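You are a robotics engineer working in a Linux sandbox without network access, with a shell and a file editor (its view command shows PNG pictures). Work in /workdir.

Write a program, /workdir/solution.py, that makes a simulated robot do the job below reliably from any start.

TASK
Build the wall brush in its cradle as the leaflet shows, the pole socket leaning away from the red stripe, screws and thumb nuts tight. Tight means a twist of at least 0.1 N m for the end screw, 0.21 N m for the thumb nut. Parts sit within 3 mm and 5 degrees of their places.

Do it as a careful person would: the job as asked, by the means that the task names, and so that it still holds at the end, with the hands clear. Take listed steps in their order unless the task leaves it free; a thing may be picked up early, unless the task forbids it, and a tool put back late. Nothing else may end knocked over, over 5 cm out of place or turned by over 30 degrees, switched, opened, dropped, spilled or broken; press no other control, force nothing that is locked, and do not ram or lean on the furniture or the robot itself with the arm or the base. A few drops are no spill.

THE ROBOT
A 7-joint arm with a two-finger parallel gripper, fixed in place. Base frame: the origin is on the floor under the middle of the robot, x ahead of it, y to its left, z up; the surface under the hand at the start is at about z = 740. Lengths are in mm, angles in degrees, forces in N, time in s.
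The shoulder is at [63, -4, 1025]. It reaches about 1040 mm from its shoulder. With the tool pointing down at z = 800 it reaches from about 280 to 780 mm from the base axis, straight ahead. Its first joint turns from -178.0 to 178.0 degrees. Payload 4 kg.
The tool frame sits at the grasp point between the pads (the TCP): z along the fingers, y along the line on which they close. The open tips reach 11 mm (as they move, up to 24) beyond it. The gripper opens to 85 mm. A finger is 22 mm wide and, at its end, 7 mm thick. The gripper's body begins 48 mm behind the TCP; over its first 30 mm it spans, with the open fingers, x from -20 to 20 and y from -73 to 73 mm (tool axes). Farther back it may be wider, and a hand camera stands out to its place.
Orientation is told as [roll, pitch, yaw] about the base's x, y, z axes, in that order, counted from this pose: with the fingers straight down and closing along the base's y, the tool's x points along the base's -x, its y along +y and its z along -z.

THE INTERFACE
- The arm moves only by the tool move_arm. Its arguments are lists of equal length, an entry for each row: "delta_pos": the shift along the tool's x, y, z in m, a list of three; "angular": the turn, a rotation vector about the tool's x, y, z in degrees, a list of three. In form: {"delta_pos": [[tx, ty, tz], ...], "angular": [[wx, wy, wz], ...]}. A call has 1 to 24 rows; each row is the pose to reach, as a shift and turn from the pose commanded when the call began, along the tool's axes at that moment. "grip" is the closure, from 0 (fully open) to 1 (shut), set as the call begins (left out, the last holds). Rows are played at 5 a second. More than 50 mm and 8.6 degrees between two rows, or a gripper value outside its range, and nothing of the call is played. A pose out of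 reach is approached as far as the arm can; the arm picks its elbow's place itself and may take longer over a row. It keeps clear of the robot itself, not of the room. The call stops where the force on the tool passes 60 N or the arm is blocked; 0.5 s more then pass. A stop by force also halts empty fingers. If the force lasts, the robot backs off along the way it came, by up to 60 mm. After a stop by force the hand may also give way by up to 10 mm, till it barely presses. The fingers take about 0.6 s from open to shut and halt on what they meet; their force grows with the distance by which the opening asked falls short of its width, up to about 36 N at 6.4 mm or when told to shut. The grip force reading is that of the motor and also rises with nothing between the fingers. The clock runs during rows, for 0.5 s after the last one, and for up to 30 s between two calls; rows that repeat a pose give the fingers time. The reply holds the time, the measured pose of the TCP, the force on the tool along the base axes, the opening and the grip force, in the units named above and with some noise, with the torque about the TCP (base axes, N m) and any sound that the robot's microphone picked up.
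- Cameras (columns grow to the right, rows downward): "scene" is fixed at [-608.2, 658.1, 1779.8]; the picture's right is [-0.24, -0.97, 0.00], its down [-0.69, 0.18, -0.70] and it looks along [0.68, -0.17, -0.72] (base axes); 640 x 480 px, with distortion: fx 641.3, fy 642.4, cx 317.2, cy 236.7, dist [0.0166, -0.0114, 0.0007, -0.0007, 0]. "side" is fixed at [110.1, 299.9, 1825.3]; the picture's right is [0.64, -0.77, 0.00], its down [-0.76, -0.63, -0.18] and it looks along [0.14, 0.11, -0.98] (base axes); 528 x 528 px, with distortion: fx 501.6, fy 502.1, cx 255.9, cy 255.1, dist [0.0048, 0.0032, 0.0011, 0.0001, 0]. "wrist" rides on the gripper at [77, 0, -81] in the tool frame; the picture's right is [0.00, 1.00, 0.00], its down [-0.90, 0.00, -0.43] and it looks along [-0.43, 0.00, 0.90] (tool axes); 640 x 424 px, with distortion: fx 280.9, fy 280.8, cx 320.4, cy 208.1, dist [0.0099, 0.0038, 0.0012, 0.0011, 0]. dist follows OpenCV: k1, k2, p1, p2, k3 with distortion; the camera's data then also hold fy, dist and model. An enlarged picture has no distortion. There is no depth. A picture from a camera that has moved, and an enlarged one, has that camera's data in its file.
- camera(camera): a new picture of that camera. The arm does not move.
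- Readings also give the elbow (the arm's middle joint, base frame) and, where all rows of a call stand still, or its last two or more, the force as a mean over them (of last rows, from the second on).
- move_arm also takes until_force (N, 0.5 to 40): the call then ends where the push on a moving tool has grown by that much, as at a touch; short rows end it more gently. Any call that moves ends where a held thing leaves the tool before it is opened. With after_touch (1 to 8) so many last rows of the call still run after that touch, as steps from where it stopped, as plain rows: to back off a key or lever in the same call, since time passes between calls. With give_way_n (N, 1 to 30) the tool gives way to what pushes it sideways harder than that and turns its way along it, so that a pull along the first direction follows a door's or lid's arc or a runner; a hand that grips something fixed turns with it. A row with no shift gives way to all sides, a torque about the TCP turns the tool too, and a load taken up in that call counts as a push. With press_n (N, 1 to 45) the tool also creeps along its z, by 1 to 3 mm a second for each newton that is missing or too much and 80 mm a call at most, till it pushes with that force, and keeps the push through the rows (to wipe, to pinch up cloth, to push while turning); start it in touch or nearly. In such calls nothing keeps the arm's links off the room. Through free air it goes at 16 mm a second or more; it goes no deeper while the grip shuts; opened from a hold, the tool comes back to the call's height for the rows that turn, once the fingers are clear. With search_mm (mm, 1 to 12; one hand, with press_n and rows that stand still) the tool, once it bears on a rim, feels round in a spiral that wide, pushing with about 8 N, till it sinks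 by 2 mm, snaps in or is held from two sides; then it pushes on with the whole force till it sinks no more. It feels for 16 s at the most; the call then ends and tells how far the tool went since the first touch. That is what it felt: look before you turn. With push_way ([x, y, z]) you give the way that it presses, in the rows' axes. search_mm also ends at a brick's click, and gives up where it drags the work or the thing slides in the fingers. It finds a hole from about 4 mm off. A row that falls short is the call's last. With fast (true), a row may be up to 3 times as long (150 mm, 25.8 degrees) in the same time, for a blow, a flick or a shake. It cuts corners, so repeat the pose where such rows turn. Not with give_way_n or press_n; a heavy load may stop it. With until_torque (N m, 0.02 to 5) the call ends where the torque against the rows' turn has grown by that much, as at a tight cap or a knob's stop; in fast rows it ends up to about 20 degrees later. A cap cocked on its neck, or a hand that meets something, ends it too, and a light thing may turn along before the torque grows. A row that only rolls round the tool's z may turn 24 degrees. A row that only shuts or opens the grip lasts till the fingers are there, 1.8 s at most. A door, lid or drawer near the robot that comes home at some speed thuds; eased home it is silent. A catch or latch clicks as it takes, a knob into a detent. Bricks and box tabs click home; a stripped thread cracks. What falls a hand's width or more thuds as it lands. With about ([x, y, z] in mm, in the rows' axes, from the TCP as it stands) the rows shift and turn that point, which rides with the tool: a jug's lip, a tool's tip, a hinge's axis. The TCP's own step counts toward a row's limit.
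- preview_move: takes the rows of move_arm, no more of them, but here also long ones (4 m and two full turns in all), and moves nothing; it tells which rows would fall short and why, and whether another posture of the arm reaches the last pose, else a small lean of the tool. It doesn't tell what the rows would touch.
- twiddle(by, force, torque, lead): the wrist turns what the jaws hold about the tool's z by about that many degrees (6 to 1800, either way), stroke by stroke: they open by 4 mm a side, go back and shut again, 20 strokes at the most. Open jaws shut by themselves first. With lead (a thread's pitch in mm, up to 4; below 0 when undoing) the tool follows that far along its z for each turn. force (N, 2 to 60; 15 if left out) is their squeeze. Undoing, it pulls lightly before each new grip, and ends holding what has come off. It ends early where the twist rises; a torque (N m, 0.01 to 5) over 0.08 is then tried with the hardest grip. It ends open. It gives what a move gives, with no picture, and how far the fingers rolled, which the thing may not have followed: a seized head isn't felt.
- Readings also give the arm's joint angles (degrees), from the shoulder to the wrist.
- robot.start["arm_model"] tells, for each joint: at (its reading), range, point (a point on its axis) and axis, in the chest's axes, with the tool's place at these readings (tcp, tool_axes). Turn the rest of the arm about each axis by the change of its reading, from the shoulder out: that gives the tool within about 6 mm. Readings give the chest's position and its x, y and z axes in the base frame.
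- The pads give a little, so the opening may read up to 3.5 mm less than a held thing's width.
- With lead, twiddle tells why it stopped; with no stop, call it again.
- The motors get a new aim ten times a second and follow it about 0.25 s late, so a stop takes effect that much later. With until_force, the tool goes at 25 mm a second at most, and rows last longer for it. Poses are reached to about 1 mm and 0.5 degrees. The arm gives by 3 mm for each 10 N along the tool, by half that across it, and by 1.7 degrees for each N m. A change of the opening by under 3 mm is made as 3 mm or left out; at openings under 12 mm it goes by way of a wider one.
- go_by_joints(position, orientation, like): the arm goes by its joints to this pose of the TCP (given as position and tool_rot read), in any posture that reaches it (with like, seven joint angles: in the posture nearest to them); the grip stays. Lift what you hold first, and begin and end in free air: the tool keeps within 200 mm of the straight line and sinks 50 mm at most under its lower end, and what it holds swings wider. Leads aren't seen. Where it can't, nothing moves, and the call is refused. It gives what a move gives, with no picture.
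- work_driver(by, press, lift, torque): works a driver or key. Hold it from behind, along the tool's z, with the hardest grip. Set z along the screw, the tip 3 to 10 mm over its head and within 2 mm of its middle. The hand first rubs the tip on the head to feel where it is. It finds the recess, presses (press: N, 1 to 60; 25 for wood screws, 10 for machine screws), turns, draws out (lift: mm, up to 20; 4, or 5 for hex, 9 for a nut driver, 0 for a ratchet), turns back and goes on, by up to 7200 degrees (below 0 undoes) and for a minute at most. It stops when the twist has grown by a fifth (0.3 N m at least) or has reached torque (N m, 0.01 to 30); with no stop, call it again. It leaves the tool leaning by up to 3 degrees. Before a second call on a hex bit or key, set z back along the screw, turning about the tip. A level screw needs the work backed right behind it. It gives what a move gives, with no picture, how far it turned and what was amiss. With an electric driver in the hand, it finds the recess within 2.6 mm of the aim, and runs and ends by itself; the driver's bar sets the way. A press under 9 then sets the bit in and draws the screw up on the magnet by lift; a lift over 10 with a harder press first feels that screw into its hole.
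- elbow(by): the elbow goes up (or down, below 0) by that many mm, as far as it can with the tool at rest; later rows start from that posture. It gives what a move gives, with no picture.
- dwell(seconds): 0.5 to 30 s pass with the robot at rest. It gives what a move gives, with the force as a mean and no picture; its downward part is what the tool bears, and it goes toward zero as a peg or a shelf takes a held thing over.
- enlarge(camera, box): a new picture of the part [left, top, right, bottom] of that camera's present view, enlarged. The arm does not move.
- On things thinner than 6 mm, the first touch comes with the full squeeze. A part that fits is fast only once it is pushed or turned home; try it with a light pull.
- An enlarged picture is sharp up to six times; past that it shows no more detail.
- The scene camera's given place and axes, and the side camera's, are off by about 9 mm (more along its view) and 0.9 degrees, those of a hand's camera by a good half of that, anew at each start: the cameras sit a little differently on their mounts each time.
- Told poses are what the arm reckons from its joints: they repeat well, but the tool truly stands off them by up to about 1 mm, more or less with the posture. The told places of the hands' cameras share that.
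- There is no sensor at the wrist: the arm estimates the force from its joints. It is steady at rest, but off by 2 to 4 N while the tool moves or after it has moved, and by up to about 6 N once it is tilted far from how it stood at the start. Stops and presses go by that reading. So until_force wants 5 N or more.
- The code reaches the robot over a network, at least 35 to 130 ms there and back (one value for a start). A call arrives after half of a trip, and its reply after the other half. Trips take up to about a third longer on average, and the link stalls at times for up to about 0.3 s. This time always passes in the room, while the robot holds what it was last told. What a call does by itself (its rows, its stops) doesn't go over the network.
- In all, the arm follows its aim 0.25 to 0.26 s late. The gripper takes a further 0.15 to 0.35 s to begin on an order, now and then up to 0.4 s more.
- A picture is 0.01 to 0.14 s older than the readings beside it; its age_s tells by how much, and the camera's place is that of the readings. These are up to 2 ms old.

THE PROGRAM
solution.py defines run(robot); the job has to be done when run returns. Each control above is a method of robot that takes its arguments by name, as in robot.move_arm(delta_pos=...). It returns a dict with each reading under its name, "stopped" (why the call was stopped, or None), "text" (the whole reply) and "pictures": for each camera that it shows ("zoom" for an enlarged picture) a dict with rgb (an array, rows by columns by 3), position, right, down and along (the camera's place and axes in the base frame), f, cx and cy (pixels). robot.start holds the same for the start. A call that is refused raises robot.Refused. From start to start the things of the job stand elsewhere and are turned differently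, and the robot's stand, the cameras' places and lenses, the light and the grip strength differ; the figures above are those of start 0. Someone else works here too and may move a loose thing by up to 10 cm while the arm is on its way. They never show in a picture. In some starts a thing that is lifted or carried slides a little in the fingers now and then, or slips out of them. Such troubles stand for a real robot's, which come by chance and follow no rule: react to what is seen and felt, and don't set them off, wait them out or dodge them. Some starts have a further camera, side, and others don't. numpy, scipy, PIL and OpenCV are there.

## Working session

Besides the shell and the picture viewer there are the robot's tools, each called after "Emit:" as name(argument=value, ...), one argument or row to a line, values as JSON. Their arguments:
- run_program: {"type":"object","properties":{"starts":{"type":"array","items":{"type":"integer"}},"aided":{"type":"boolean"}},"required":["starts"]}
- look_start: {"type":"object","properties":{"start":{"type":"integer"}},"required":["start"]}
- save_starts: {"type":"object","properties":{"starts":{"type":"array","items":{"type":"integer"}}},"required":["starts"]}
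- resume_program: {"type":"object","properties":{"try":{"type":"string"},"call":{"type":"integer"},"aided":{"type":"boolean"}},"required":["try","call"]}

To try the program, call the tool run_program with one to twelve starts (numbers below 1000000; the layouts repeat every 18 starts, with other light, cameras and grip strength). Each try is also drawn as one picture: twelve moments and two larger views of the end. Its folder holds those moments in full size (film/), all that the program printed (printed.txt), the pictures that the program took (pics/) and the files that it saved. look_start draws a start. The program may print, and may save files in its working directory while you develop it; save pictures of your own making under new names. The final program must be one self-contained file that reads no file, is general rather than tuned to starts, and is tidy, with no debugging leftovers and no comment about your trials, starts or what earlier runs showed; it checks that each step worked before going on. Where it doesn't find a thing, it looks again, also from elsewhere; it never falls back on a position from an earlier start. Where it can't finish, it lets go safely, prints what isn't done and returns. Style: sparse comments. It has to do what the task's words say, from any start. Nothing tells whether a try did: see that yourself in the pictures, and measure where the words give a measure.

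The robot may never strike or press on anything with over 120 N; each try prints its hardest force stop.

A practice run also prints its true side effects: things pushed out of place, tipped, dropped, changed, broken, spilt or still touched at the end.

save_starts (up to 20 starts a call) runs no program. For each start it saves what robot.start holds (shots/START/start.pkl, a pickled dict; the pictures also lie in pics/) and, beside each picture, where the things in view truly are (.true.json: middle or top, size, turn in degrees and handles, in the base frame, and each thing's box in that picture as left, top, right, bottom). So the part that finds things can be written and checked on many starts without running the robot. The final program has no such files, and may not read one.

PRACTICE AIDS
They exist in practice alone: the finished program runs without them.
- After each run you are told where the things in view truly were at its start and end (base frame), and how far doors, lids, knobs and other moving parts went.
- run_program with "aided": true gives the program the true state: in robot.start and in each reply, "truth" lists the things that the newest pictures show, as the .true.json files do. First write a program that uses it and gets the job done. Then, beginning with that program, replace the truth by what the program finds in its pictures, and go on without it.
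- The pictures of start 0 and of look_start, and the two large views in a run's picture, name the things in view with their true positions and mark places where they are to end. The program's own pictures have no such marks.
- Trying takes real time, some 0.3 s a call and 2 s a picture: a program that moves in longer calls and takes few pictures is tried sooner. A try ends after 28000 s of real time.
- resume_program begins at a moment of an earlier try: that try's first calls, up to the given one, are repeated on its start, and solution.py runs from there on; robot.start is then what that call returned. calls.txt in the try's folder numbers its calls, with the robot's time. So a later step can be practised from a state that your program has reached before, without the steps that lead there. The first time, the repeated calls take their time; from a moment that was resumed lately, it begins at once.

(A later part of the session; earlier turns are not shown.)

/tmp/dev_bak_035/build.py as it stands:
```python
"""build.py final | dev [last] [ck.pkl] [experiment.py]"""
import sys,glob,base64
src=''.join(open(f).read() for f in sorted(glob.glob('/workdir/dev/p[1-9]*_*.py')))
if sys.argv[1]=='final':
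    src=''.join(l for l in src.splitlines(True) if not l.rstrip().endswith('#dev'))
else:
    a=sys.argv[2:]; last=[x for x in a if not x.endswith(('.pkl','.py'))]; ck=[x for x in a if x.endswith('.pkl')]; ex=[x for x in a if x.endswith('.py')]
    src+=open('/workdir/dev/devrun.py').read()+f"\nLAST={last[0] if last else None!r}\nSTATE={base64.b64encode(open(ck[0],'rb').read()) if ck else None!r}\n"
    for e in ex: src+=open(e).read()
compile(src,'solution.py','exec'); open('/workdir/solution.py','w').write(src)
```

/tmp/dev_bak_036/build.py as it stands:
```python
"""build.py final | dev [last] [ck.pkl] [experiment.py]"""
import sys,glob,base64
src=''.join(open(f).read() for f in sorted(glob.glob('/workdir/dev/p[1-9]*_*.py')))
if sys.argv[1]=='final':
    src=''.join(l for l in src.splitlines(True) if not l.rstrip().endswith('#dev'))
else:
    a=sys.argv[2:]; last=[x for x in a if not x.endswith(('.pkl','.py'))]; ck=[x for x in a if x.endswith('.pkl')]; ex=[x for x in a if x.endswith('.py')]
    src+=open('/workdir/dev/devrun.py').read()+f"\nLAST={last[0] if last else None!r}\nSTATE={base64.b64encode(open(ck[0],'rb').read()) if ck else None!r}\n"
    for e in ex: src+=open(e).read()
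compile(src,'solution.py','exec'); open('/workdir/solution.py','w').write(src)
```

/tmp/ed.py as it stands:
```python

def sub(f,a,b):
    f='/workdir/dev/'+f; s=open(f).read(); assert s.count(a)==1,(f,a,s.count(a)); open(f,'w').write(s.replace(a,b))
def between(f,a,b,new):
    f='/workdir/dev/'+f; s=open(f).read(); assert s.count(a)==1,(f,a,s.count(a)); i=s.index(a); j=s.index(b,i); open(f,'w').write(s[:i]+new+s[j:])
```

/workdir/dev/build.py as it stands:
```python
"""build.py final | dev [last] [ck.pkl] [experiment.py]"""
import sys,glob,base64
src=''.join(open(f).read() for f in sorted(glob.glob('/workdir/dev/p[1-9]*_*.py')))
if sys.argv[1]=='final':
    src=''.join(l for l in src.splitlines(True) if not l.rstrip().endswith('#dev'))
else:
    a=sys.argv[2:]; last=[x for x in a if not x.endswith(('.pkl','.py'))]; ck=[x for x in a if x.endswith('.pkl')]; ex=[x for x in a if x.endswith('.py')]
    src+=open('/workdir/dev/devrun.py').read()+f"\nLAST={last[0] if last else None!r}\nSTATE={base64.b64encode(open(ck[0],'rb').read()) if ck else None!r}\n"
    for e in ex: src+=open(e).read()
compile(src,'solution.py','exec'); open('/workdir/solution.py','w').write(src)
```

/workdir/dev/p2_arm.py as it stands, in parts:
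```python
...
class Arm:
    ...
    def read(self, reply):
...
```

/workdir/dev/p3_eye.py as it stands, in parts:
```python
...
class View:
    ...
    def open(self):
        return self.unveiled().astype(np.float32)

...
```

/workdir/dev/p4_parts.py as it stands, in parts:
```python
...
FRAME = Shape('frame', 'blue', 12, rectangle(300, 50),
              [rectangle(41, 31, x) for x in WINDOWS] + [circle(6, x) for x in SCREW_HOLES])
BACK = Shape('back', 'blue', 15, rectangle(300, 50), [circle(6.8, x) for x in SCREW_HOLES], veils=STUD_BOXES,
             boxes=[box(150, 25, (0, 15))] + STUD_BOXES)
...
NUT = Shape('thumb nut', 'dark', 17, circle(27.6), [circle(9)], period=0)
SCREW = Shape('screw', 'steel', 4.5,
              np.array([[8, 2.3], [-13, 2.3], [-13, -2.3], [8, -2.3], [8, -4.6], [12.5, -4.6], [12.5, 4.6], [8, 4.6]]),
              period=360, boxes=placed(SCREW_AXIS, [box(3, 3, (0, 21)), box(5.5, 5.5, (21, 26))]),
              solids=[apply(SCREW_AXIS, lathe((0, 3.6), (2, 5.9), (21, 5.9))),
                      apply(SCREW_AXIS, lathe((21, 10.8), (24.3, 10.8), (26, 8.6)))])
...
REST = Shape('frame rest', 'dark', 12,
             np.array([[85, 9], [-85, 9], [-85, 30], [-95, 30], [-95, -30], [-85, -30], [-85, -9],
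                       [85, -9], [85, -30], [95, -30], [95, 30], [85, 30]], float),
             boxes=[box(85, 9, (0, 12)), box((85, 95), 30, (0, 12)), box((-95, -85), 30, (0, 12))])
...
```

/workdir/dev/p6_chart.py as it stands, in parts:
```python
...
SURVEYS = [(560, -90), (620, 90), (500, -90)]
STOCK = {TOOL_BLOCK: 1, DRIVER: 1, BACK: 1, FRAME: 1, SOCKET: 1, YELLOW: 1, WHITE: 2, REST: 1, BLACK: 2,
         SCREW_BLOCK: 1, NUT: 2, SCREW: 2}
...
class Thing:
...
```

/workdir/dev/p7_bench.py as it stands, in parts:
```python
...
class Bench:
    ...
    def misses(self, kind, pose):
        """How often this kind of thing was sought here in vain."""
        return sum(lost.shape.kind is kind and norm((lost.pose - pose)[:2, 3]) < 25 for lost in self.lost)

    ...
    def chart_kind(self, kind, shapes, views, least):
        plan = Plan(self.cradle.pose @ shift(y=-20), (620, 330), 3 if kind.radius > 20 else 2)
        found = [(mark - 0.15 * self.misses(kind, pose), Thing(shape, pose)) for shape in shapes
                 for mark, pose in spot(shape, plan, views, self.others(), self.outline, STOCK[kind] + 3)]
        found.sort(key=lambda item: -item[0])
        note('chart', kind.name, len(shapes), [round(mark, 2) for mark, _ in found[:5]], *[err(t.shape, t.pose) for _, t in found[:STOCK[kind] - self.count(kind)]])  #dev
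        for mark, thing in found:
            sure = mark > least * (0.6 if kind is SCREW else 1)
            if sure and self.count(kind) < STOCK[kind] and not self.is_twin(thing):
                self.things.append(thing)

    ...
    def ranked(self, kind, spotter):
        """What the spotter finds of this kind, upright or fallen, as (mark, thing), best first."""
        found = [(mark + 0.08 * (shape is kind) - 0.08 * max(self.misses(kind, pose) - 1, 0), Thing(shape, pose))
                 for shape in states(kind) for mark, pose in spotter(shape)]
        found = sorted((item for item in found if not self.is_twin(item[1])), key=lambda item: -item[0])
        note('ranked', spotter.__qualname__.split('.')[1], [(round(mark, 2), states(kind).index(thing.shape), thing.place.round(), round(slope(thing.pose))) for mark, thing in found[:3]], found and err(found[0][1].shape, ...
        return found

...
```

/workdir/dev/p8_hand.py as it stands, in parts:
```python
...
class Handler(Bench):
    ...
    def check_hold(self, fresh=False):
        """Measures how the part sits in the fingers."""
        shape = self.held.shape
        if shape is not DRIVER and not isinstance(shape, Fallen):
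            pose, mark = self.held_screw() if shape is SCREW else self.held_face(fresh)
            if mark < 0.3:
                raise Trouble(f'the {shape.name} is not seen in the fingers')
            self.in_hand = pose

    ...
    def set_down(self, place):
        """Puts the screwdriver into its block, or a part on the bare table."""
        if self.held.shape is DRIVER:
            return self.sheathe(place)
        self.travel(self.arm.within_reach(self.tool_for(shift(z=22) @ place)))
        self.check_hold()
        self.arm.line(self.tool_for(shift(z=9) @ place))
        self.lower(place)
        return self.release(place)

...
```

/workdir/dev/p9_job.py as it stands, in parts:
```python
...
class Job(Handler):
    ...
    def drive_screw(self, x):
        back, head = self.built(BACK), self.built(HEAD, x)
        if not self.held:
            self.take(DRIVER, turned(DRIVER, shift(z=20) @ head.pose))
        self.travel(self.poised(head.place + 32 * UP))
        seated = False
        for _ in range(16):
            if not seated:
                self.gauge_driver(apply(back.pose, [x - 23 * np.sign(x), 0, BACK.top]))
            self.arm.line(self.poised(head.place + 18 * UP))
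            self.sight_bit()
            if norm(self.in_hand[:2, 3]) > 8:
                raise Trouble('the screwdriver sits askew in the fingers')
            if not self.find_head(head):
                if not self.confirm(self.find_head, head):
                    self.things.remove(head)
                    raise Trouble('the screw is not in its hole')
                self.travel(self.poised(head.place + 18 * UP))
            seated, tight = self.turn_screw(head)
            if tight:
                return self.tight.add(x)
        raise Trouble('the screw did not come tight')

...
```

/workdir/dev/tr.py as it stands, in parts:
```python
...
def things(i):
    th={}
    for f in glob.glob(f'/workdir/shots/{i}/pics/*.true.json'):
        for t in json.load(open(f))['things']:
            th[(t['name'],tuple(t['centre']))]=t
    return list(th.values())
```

```bash
cd /workdir; cat > /tmp/e12.py <<'EOF'
exec(open('/tmp/ed.py').read())
sub('p6_chart.py',"DRIVER: 1, BACK: 1, FRAME: 1,","DRIVER: 1, FRAME: 1, BACK: 1,")
sub('p7_bench.py',"(0.6 if kind is SCREW else 1)","(0.6 if kind in (SCREW, REST) else 1)")
sub('p8_hand.py',"            if mark < 0.3:\n","            if mark < (0.18 if shape is SCREW else 0.3):\n")
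sub('p8_hand.py',"""@ place)))
        self.check_hold()
""","""@ place)))
        with contextlib.suppress(Trouble):
            self.check_hold()
""")
sub('p7_bench.py',"mark + 0.08 * (shape is kind) - 0.08 * max(self.misses(kind, pose) - 1, 0), Thing(shape, pose))\n                 for shape","mark + 0.08 * ((shape is kind is not NUT) - max(self.misses(kind, pose) - 1, 0)), Thing(shape, pose))\n                 for shape")
sub('p9_job.py',"""                    self.things.remove(head)
                    raise""","""                    head.shape, head.built = SCREW, False
                    raise""")
EOF
python3 /tmp/e12.py; cat dev/p2_arm.py
```

```text
# ---------------------------------------------------------------- the arm

class Arm:
    """Reads the robot, tells what it can reach and plays paths."""

    def __init__(self, robot):
        self.robot = robot
        self.read(robot.start)
        model = robot.start['arm_model']
        points = np.array(model['point']) + robot.start['chest position']
        self.shoulder = np.r_[points[0, :2], points[1, 2]]
        self.upper, self.fore = norm(points[3] - points[1]), norm(points[5] - points[3])
        self.hand = norm(np.array(model['tcp']) - model['point'][5])
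        self.asked, self.load, self.bumped = self.opening, None, False

    def read(self, reply):
        self.reply = reply
        if reply.get('position') is not None:
            self.pose = shift(*reply['position'])
            self.pose[:3, :3] = Rotation.from_euler('xyz', reply['tool_rot'], degrees=True).as_matrix()
            self.pose = self.pose @ TOOL_DOWN
            self.opening = reply['gripper_width']
            self.force = np.array(reply['contact_force'])
            self.joints = np.array(reply['joint angles'])
            self.elbow = np.array(reply['elbow'])
        return reply

    def call(self, control, **arguments):
        try:
            reply = self.read(getattr(self.robot, control)(**arguments))
        except self.robot.Refused as refusal:
            raise Trouble(f'{control} was refused: {refusal}')
        if self.load is not None and self.opening < self.load - 3.5:
            self.load = None
            raise Trouble('it slipped from the fingers')
        return reply

    def posture(self, poses):
        """Joint angles and elbow places for these poses, with the elbow at its highest."""
        poses = np.asarray(poses).reshape(-1, 4, 4)
        z, y = poses[:, :3, 2], poses[:, :3, 1]
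        d = poses[:, :3, 3] - self.hand * z - self.shoulder
        a, b, length = self.upper, self.fore, norm(d)
        bend = np.arccos(np.clip((length ** 2 - a * a - b * b) / (2 * a * b), -1, 1))
        pitch = np.arccos(d[:, 2] / length) - np.arctan2(b * np.sin(bend), a + b * np.cos(bend))
        out = unit(d * [1, 1, 0])
        across = np.cross(UP, out)
        elbow = self.shoulder + a * (out * np.sin(pitch)[:, None] + UP * np.cos(pitch)[:, None])
        fore = out * np.sin(pitch + bend)[:, None] + UP * np.cos(pitch + bend)[:, None]
        hinge = unit(np.cross(fore, z))

        def between(u, v, axis):
            return np.arctan2((np.cross(u, v) * axis).sum(1), (u * v).sum(1))

        angles = [np.radians(bearing(d)), pitch, 0 * pitch, bend, between(across, hinge, -fore),
                  between(fore, z, hinge), between(hinge, -y, -z)]
        return np.degrees(np.stack(angles, 1)), elbow

    def slack(self, poses):
        """Degrees that each pose leaves to the nearest joint limit or singularity."""
        q = self.posture(poses)[0]
        return np.min([q[:, 3] - 12, 2 * (144 - q[:, 3]), 160 - np.abs(q[:, 4]), 113 - q[:, 5],
                       q[:, 5] - 3 - np.minimum(np.abs(q[:, 4]) / 4, 13), 166 - np.abs(q[:, 6])], 0)

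    def within_reach(self, pose):
        """The pose, drawn in or pushed out as far as the arm's length asks."""
        d = pose[:3, 3] - self.hand * pose[:3, 2] - self.shoulder
        spans = [self.upper ** 2 + self.fore ** 2 + 2 * self.upper * self.fore * np.cos(np.radians(bend))
                 for bend in (143, 12.5)]
        near, far = np.sqrt(np.maximum(np.array(spans) - d[2] ** 2, 1))
        radius = norm(d[:2])
        return shift(*(unit(d[:2]) * (np.clip(radius, near, far) - radius))) @ pose

    def raise_elbow(self):
        drop = self.posture(self.pose)[1][0, 2] - self.elbow[2]
        if drop > 6:
            self.call('elbow', by=float(drop + 5))

    def play(self, poses, rest=1, **options):
        """One row for each pose; returns why the arm stopped, or None."""
        poses = list(poses) + [poses[-1]] * rest
        while poses:
            count = min(len(poses), 24)
            rows = np.array([untwist(inv(self.pose) @ pose) for pose in poses[:count]])
            far = np.flatnonzero(norm(rows[:, 3:]) > 100)
            count = far[0] if len(far) else count
            reply = self.call('move_arm', delta_pos=(rows[:count, :3] / 1000).tolist(),
                              angular=rows[:count, 3:].tolist(), **options)
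            if reply['stopped']:
                return reply['stopped']
            if poses[count:] and np.greater(gap(self.pose, poses[count - 1]), (12, 2)).any():
                return 'a row fell short'
            poses = poses[count:]
        return None

    def line(self, goal, step=25.0, spin=6.0, **options):
        v = untwist(inv(self.pose) @ goal)
        count = int(np.ceil(max(norm(v[:3]) / step, norm(v[3:]) / spin, 1)))
        return self.play([self.pose @ twist(v * (i + 1) / count) for i in range(count)], **options)

    def settle(self, goal, within=0.5, point=(0, 0, 0)):
        """Brings this point of the tool to its place; very short moves are not followed, so each starts from above."""
        if max(gap(self.pose, goal)) > 7:
            self.line(shift(z=4) @ goal, step=15)
        aim = goal
        for count in range(10):
            if self.play([shift(z=4) @ aim, aim]):
                raise Trouble('the hand met something')
            off, askew = apply(goal, point) - apply(self.pose, point), untwist(inv(self.pose) @ goal)[3:]
            if norm(off[:2]) < within * max(count / 4, 1) and norm(askew) < 0.7:
                return
            aim = shift(*0.7 * off) @ self.pose @ shift(*point) @ turn(*0.6 * askew) @ shift(*np.negative(point))

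    def grip(self, opening):
        self.asked, self.load = opening, None
        self.play([self.pose], rest=4, grip=float(np.clip(1 - opening / 85, 0, 1)))

    def roll(self, by, step, **options):
        """Turns the hand about its z in rows of this step."""
        angles = np.linspace(0, by, int(np.ceil(abs(by) / step)) + 1)[1:]
        self.call('move_arm', delta_pos=[[0, 0, 0] for _ in angles],
                  angular=[[0, 0, float(angle)] for angle in angles], **options)

    def sweep(self, start, goal, laps=0):
        """Poses from start to goal, a row apart, turning the long way round if laps is not 0."""
        (yaw0, lean0), (yaw1, lean1) = yaw_and_lean(start), yaw_and_lean(goal)
        spin, way = wrap(yaw1 - yaw0) + 360 * laps, goal[:3, 3] - start[:3, 3]
        count = int(np.ceil(max(norm(way) / 28, np.hypot(spin, norm(lean1 - lean0)) / 6, 1)))
        return [self.within_reach(tool_pose(start[:3, 3] + t * way, yaw0 + t * spin, lean0 + t * (lean1 - lean0)))
                for t in np.arange(1, count) / count] + [goal]

    def link(self, start, goal):
        """A sweep that the joints can follow, or None."""
        for laps in (0, 1, -1):
            path = self.sweep(start, goal, laps)
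            q = self.posture([start] + path)[0]
            if self.slack(path).min() > min(-1, self.slack(start)[0] - 1) and np.abs(np.diff(q, axis=0)).max() < 40:
                return path
        return None

    def clearance(self, poses, points, boxes):
        """For each pose, the least distance of the points (tool frame) and the forearm from the boxes."""
        poses = np.asarray(poses).reshape(-1, 4, 4)
        wrist, elbow = poses[:, :3, 3] - self.hand * poses[:, :3, 2], self.posture(poses)[1]
        forearm = wrist[:, None] + np.linspace(0, 1, 7)[:, None] * (elbow - wrist)[:, None]
        cloud = points @ poses[:, :3, :3].transpose(0, 2, 1) + poses[:, None, :3, 3]
        low, high = cloud.min((0, 1)), cloud.max((0, 1))
        near = [(pose, half) for pose, half in boxes
                if (np.abs(pose[:3, 3] - (low + high) / 2) - np.abs(pose[:3, :3]) @ half < (high - low) / 2 + 45).all()]
        return np.minimum(np.minimum(distance(cloud, near).min(1), distance(forearm, boxes).min(1) - 55), 45)

    def route(self, goal, points, boxes):
        """A free path to the goal: up, over and down, as low as it can be."""
        start = self.pose
        ends = self.clearance([start, goal], points, boxes)

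        def free(path, margin):
            steps = np.array([start] + path)
            run = np.cumsum(norm(np.diff(steps[:, :3, 3], axis=0))
                            + 100 * norm(np.diff(steps[:, :3, :2], axis=0).reshape(-1, 6)))
            need = np.minimum(np.minimum(ends[0] - 2 + 0.2 * run, ends[1] - 2 + 0.2 * (run[-1] - run)), margin)
            return (self.clearance(path, points, boxes) >= need).all()

        def raised(pose, height):
            return self.within_reach(shift(z=max(height - pose[2, 3], 0)) @ pose)

        def candidates():
            yield 22, [goal]
            base = max(start[2, 3], goal[2, 3])
            for margin, extra in itertools.product((22, 10), (0, 30, 60, 100, 150, 210, 280)):
                yield margin, [raised(start, base + extra), raised(goal, base + extra), goal]
            random = np.random.default_rng(0)
            for margin in np.linspace(22, 4, 300):
                height = base + random.uniform(0, 280)
                middle = (start[:3, 3] + goal[:3, 3]) / 2 + random.normal(0, 110, 3)
                via = tool_pose([*middle[:2], height], random.uniform(0, 360), random.normal(0, 14, 2))
                yield margin, [raised(start, random.uniform(start[2, 3], height)), self.within_reach(via),
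                               raised(goal, random.uniform(goal[2, 3], height)), goal]

        for margin, stops in candidates():
            path = []
            for stop in stops:
                last = path[-1] if path else start
                leg = [] if path and max(gap(last, stop)) < 0.01 else self.link(last, stop)
                if leg is None:
                    break
                path += leg
            else:
                if free(path, margin):
                    return path
        raise Trouble('no free way was found')

    def travel(self, goal, points, boxes):
        if self.joints[5] < 0:
            self.mend_posture()
        for _ in range(4):
            path = self.route(goal, points, boxes)
            while path:
                stopped = self.play(path[:14], rest=0 if path[14:] else 1)
                if stopped and 'force' in stopped:
                    self.bumped = True
                    raise Trouble('the hand met something on its way')
                self.raise_elbow()
                if stopped or gap(self.pose, path[:14][-1])[0] > 12:
                    break
                path = path[14:]
            if max(gap(self.pose, goal)) < 3:
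                return
            self.mend_posture()
        raise Trouble('the arm did not get to its goal')

    def mend_posture(self):
        """If the joints have left the elbow-up posture that all plans assume, rises and brings them back to it."""
        if np.abs(self.posture(self.pose)[0][0] - self.joints).max() < 45:
            return
        height, outward = self.shoulder[2] + 60, bearing(self.pose[:3, 3] - self.shoulder)
        self.line(self.within_reach(shift(z=max(height - self.pose[2, 3], 1)) @ self.pose))
        poses = [tool_pose([*(self.shoulder[:2] + polar(radius, outward)), height], outward + spin)
                 for radius in (500, 420, 580) for spin in (180, 110, 250)]
        for pose in poses:
            angles = Rotation.from_matrix((pose @ TOOL_DOWN)[:3, :3]).as_euler('xyz', degrees=True)
            with contextlib.suppress(Trouble):
                self.call('go_by_joints', position=pose[:3, 3].tolist(), orientation=angles.tolist(),
                          like=self.posture(pose)[0][0].tolist())
                return
```

```bash
cd /workdir; cat > /tmp/e13.py <<'EOF'
exec(open('/tmp/ed.py').read())
sub('p7_bench.py',"""        found = [(mark + 0.08 * ((shape is kind is not NUT) - max(self.misses(kind, pose) - 1, 0)), Thing(shape, pose))
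""","""        usual = None if kind is NUT else kind
        found = [(mark + 0.08 * (shape is usual) - 0.08 * max(self.misses(kind, pose) - 1, 0), Thing(shape, pose))
""")
EOF
python3 /tmp/e13.py; python3 dev/build.py final && awk 'length>120' solution.py; wc -l solution.py; sed -n 1,60p dev/mock.py
```

```text
2078 solution.py
# dry run of the whole job on a kinematic mock with perfect perception
__name__='x'
exec(open('/workdir/dev/lay.py').read())
import sys,traceback
LOG=[]
def note(*a,show=None):
    if str(a[0]).startswith('TROUBLE'): LOG.append(' '.join(map(str,a)))
def stepped(job,name): pass
def err(*a): return ''
_fit,_snug,_refine=fit,snug,refine
def fit(shape,pose,*a,**k): _fit(shape,pose,*a,**k); return pose,0.9
def snug(shape,pose,*a,**k): return pose,0.9
def refine(shape,pose,*a,**k): return pose,0.9
class Mock:
    Refused=type('Refused',(Exception,),{})
    def __init__(s,job): s.job=job; s.pose=job.arm.pose; s.w=85.; s.start=job.arm.robot.start; s.clock=0; s.turns=0; s.calls=0; s.minslack=99; s.q7=None
    def reply(s,**k):
        q,e=s.job.arm.posture(s.pose); s.calls+=1; s.clock+=0.6
        d=dict(position=s.pose[:3,3].tolist(),tool_rot=Rotation.from_matrix((s.pose@TOOL_DOWN)[:3,:3]).as_euler('xyz',degrees=True).tolist(),gripper_width=s.w,gripper_force=0,contact_force=[0,0,0],elbow=e[0],stopped=None,text='')
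        d['joint angles']=q[0]; d.update(k); return d
    def move_arm(s,delta_pos,angular,grip=None,**k):
        rows=[twist(np.r_[np.array(p)*1000,a]) for p,a in zip(delta_pos,angular)]
        for a,b in zip([np.eye(4)]+rows,rows):
            d,an=gap(a,b)
            if d>50 or an>8.6: raise s.Refused(f'row too long {d:.1f} {an:.1f}')
        sl=s.job.arm.slack([s.pose@r for r in rows]).min()
        if sl<-6: LOG.append(f'slack {sl:.0f} in '+'>'.join(f.name for f in traceback.extract_stack()[-8:-3]))
        s.pose=s.pose@rows[-1]; s.clock+=0.2*len(rows)
        if grip is not None: s.w=85*(1-grip) if grip<1 else s.width
        return s.reply()
    def elbow(s,by): return s.reply()
    def enlarge(s,camera,box):
        c=s.pose@s.job.eye.told_mount
        pic=dict(rgb=np.full((424,640,3),100,np.uint8),position=c[:3,3],right=c[:3,0],down=c[:3,1],along=c[:3,2],f=281,cx=320,cy=212)
        return s.reply(pictures={'zoom':pic})
    def work_driver(s,**k):
        tip=(s.pose@s.job.in_hand)[2,3]; s.pose=shift(z=808-tip)@s.pose; s.clock+=140
        return s.reply(stopped='the twist has grown')
    def twiddle(s,by,**k):
        s.turns+=by; s.clock+=3; s.w=36
        if s.turns>2300:
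            if by<50: s.turns=0
            return s.reply(stopped='the twist at the wrist rose',**{'fingers rolled':3})
        s.pose=s.pose@turn(z=by)@shift(z=by/360*1.25); return s.reply(**{'fingers rolled':by})
_pick=Handler.pick
def pick(self,thing,grasp): self.arm.robot.width=grasp.width; _pick(self,thing,grasp)
Handler.pick=pick
def mock(i,jig=0,seed=0,prep=None):
    job=layout(i,np.random.default_rng(i+100+seed),jig); job.middle=bearing(job.cradle.place-job.arm.shoulder); m=job.arm.robot=Mock(job); LOG.clear(); t=time.time()
    job.chart=lambda *a,**k:None
    def search(thing): LOG.append('search '+thing.shape.name)
    job.search=search
    if prep: prep(job)
    with contextlib.redirect_stdout(None): job.build()
    print(i,jig,[s[0] for s in job.steps_left()][:1],round(m.clock),m.calls,f'{time.time()-t:.0f}s',*[f'\n    {n}x {l[-500:]}' for l,n in collections.Counter(LOG).items()],flush=True)
    return job
if len(sys.argv)>1:
    for i in map(int,sys.argv[2:]): mock(i,int(sys.argv[1]))
```

```bash
cd /workdir; timeout 500 python3 dev/mock.py 0 3 2>&1 | cut -c1-200 | tail; python3 dev/build.py dev && tail -2 solution.py | cut -c1-100
```

```text
3 0 ['tightening the screw at -136 mm'] 462 254 16s 
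    1x TROUBLE tightening the screw at -136 mm the bit touched nothing  
    4x TROUBLE recovering the bit touched nothing  
    5x TROUBLE tightening the screw at -136 mm the screwdriver cannot be reached  
    5x search screwdriver
LAST=None
STATE=None
```

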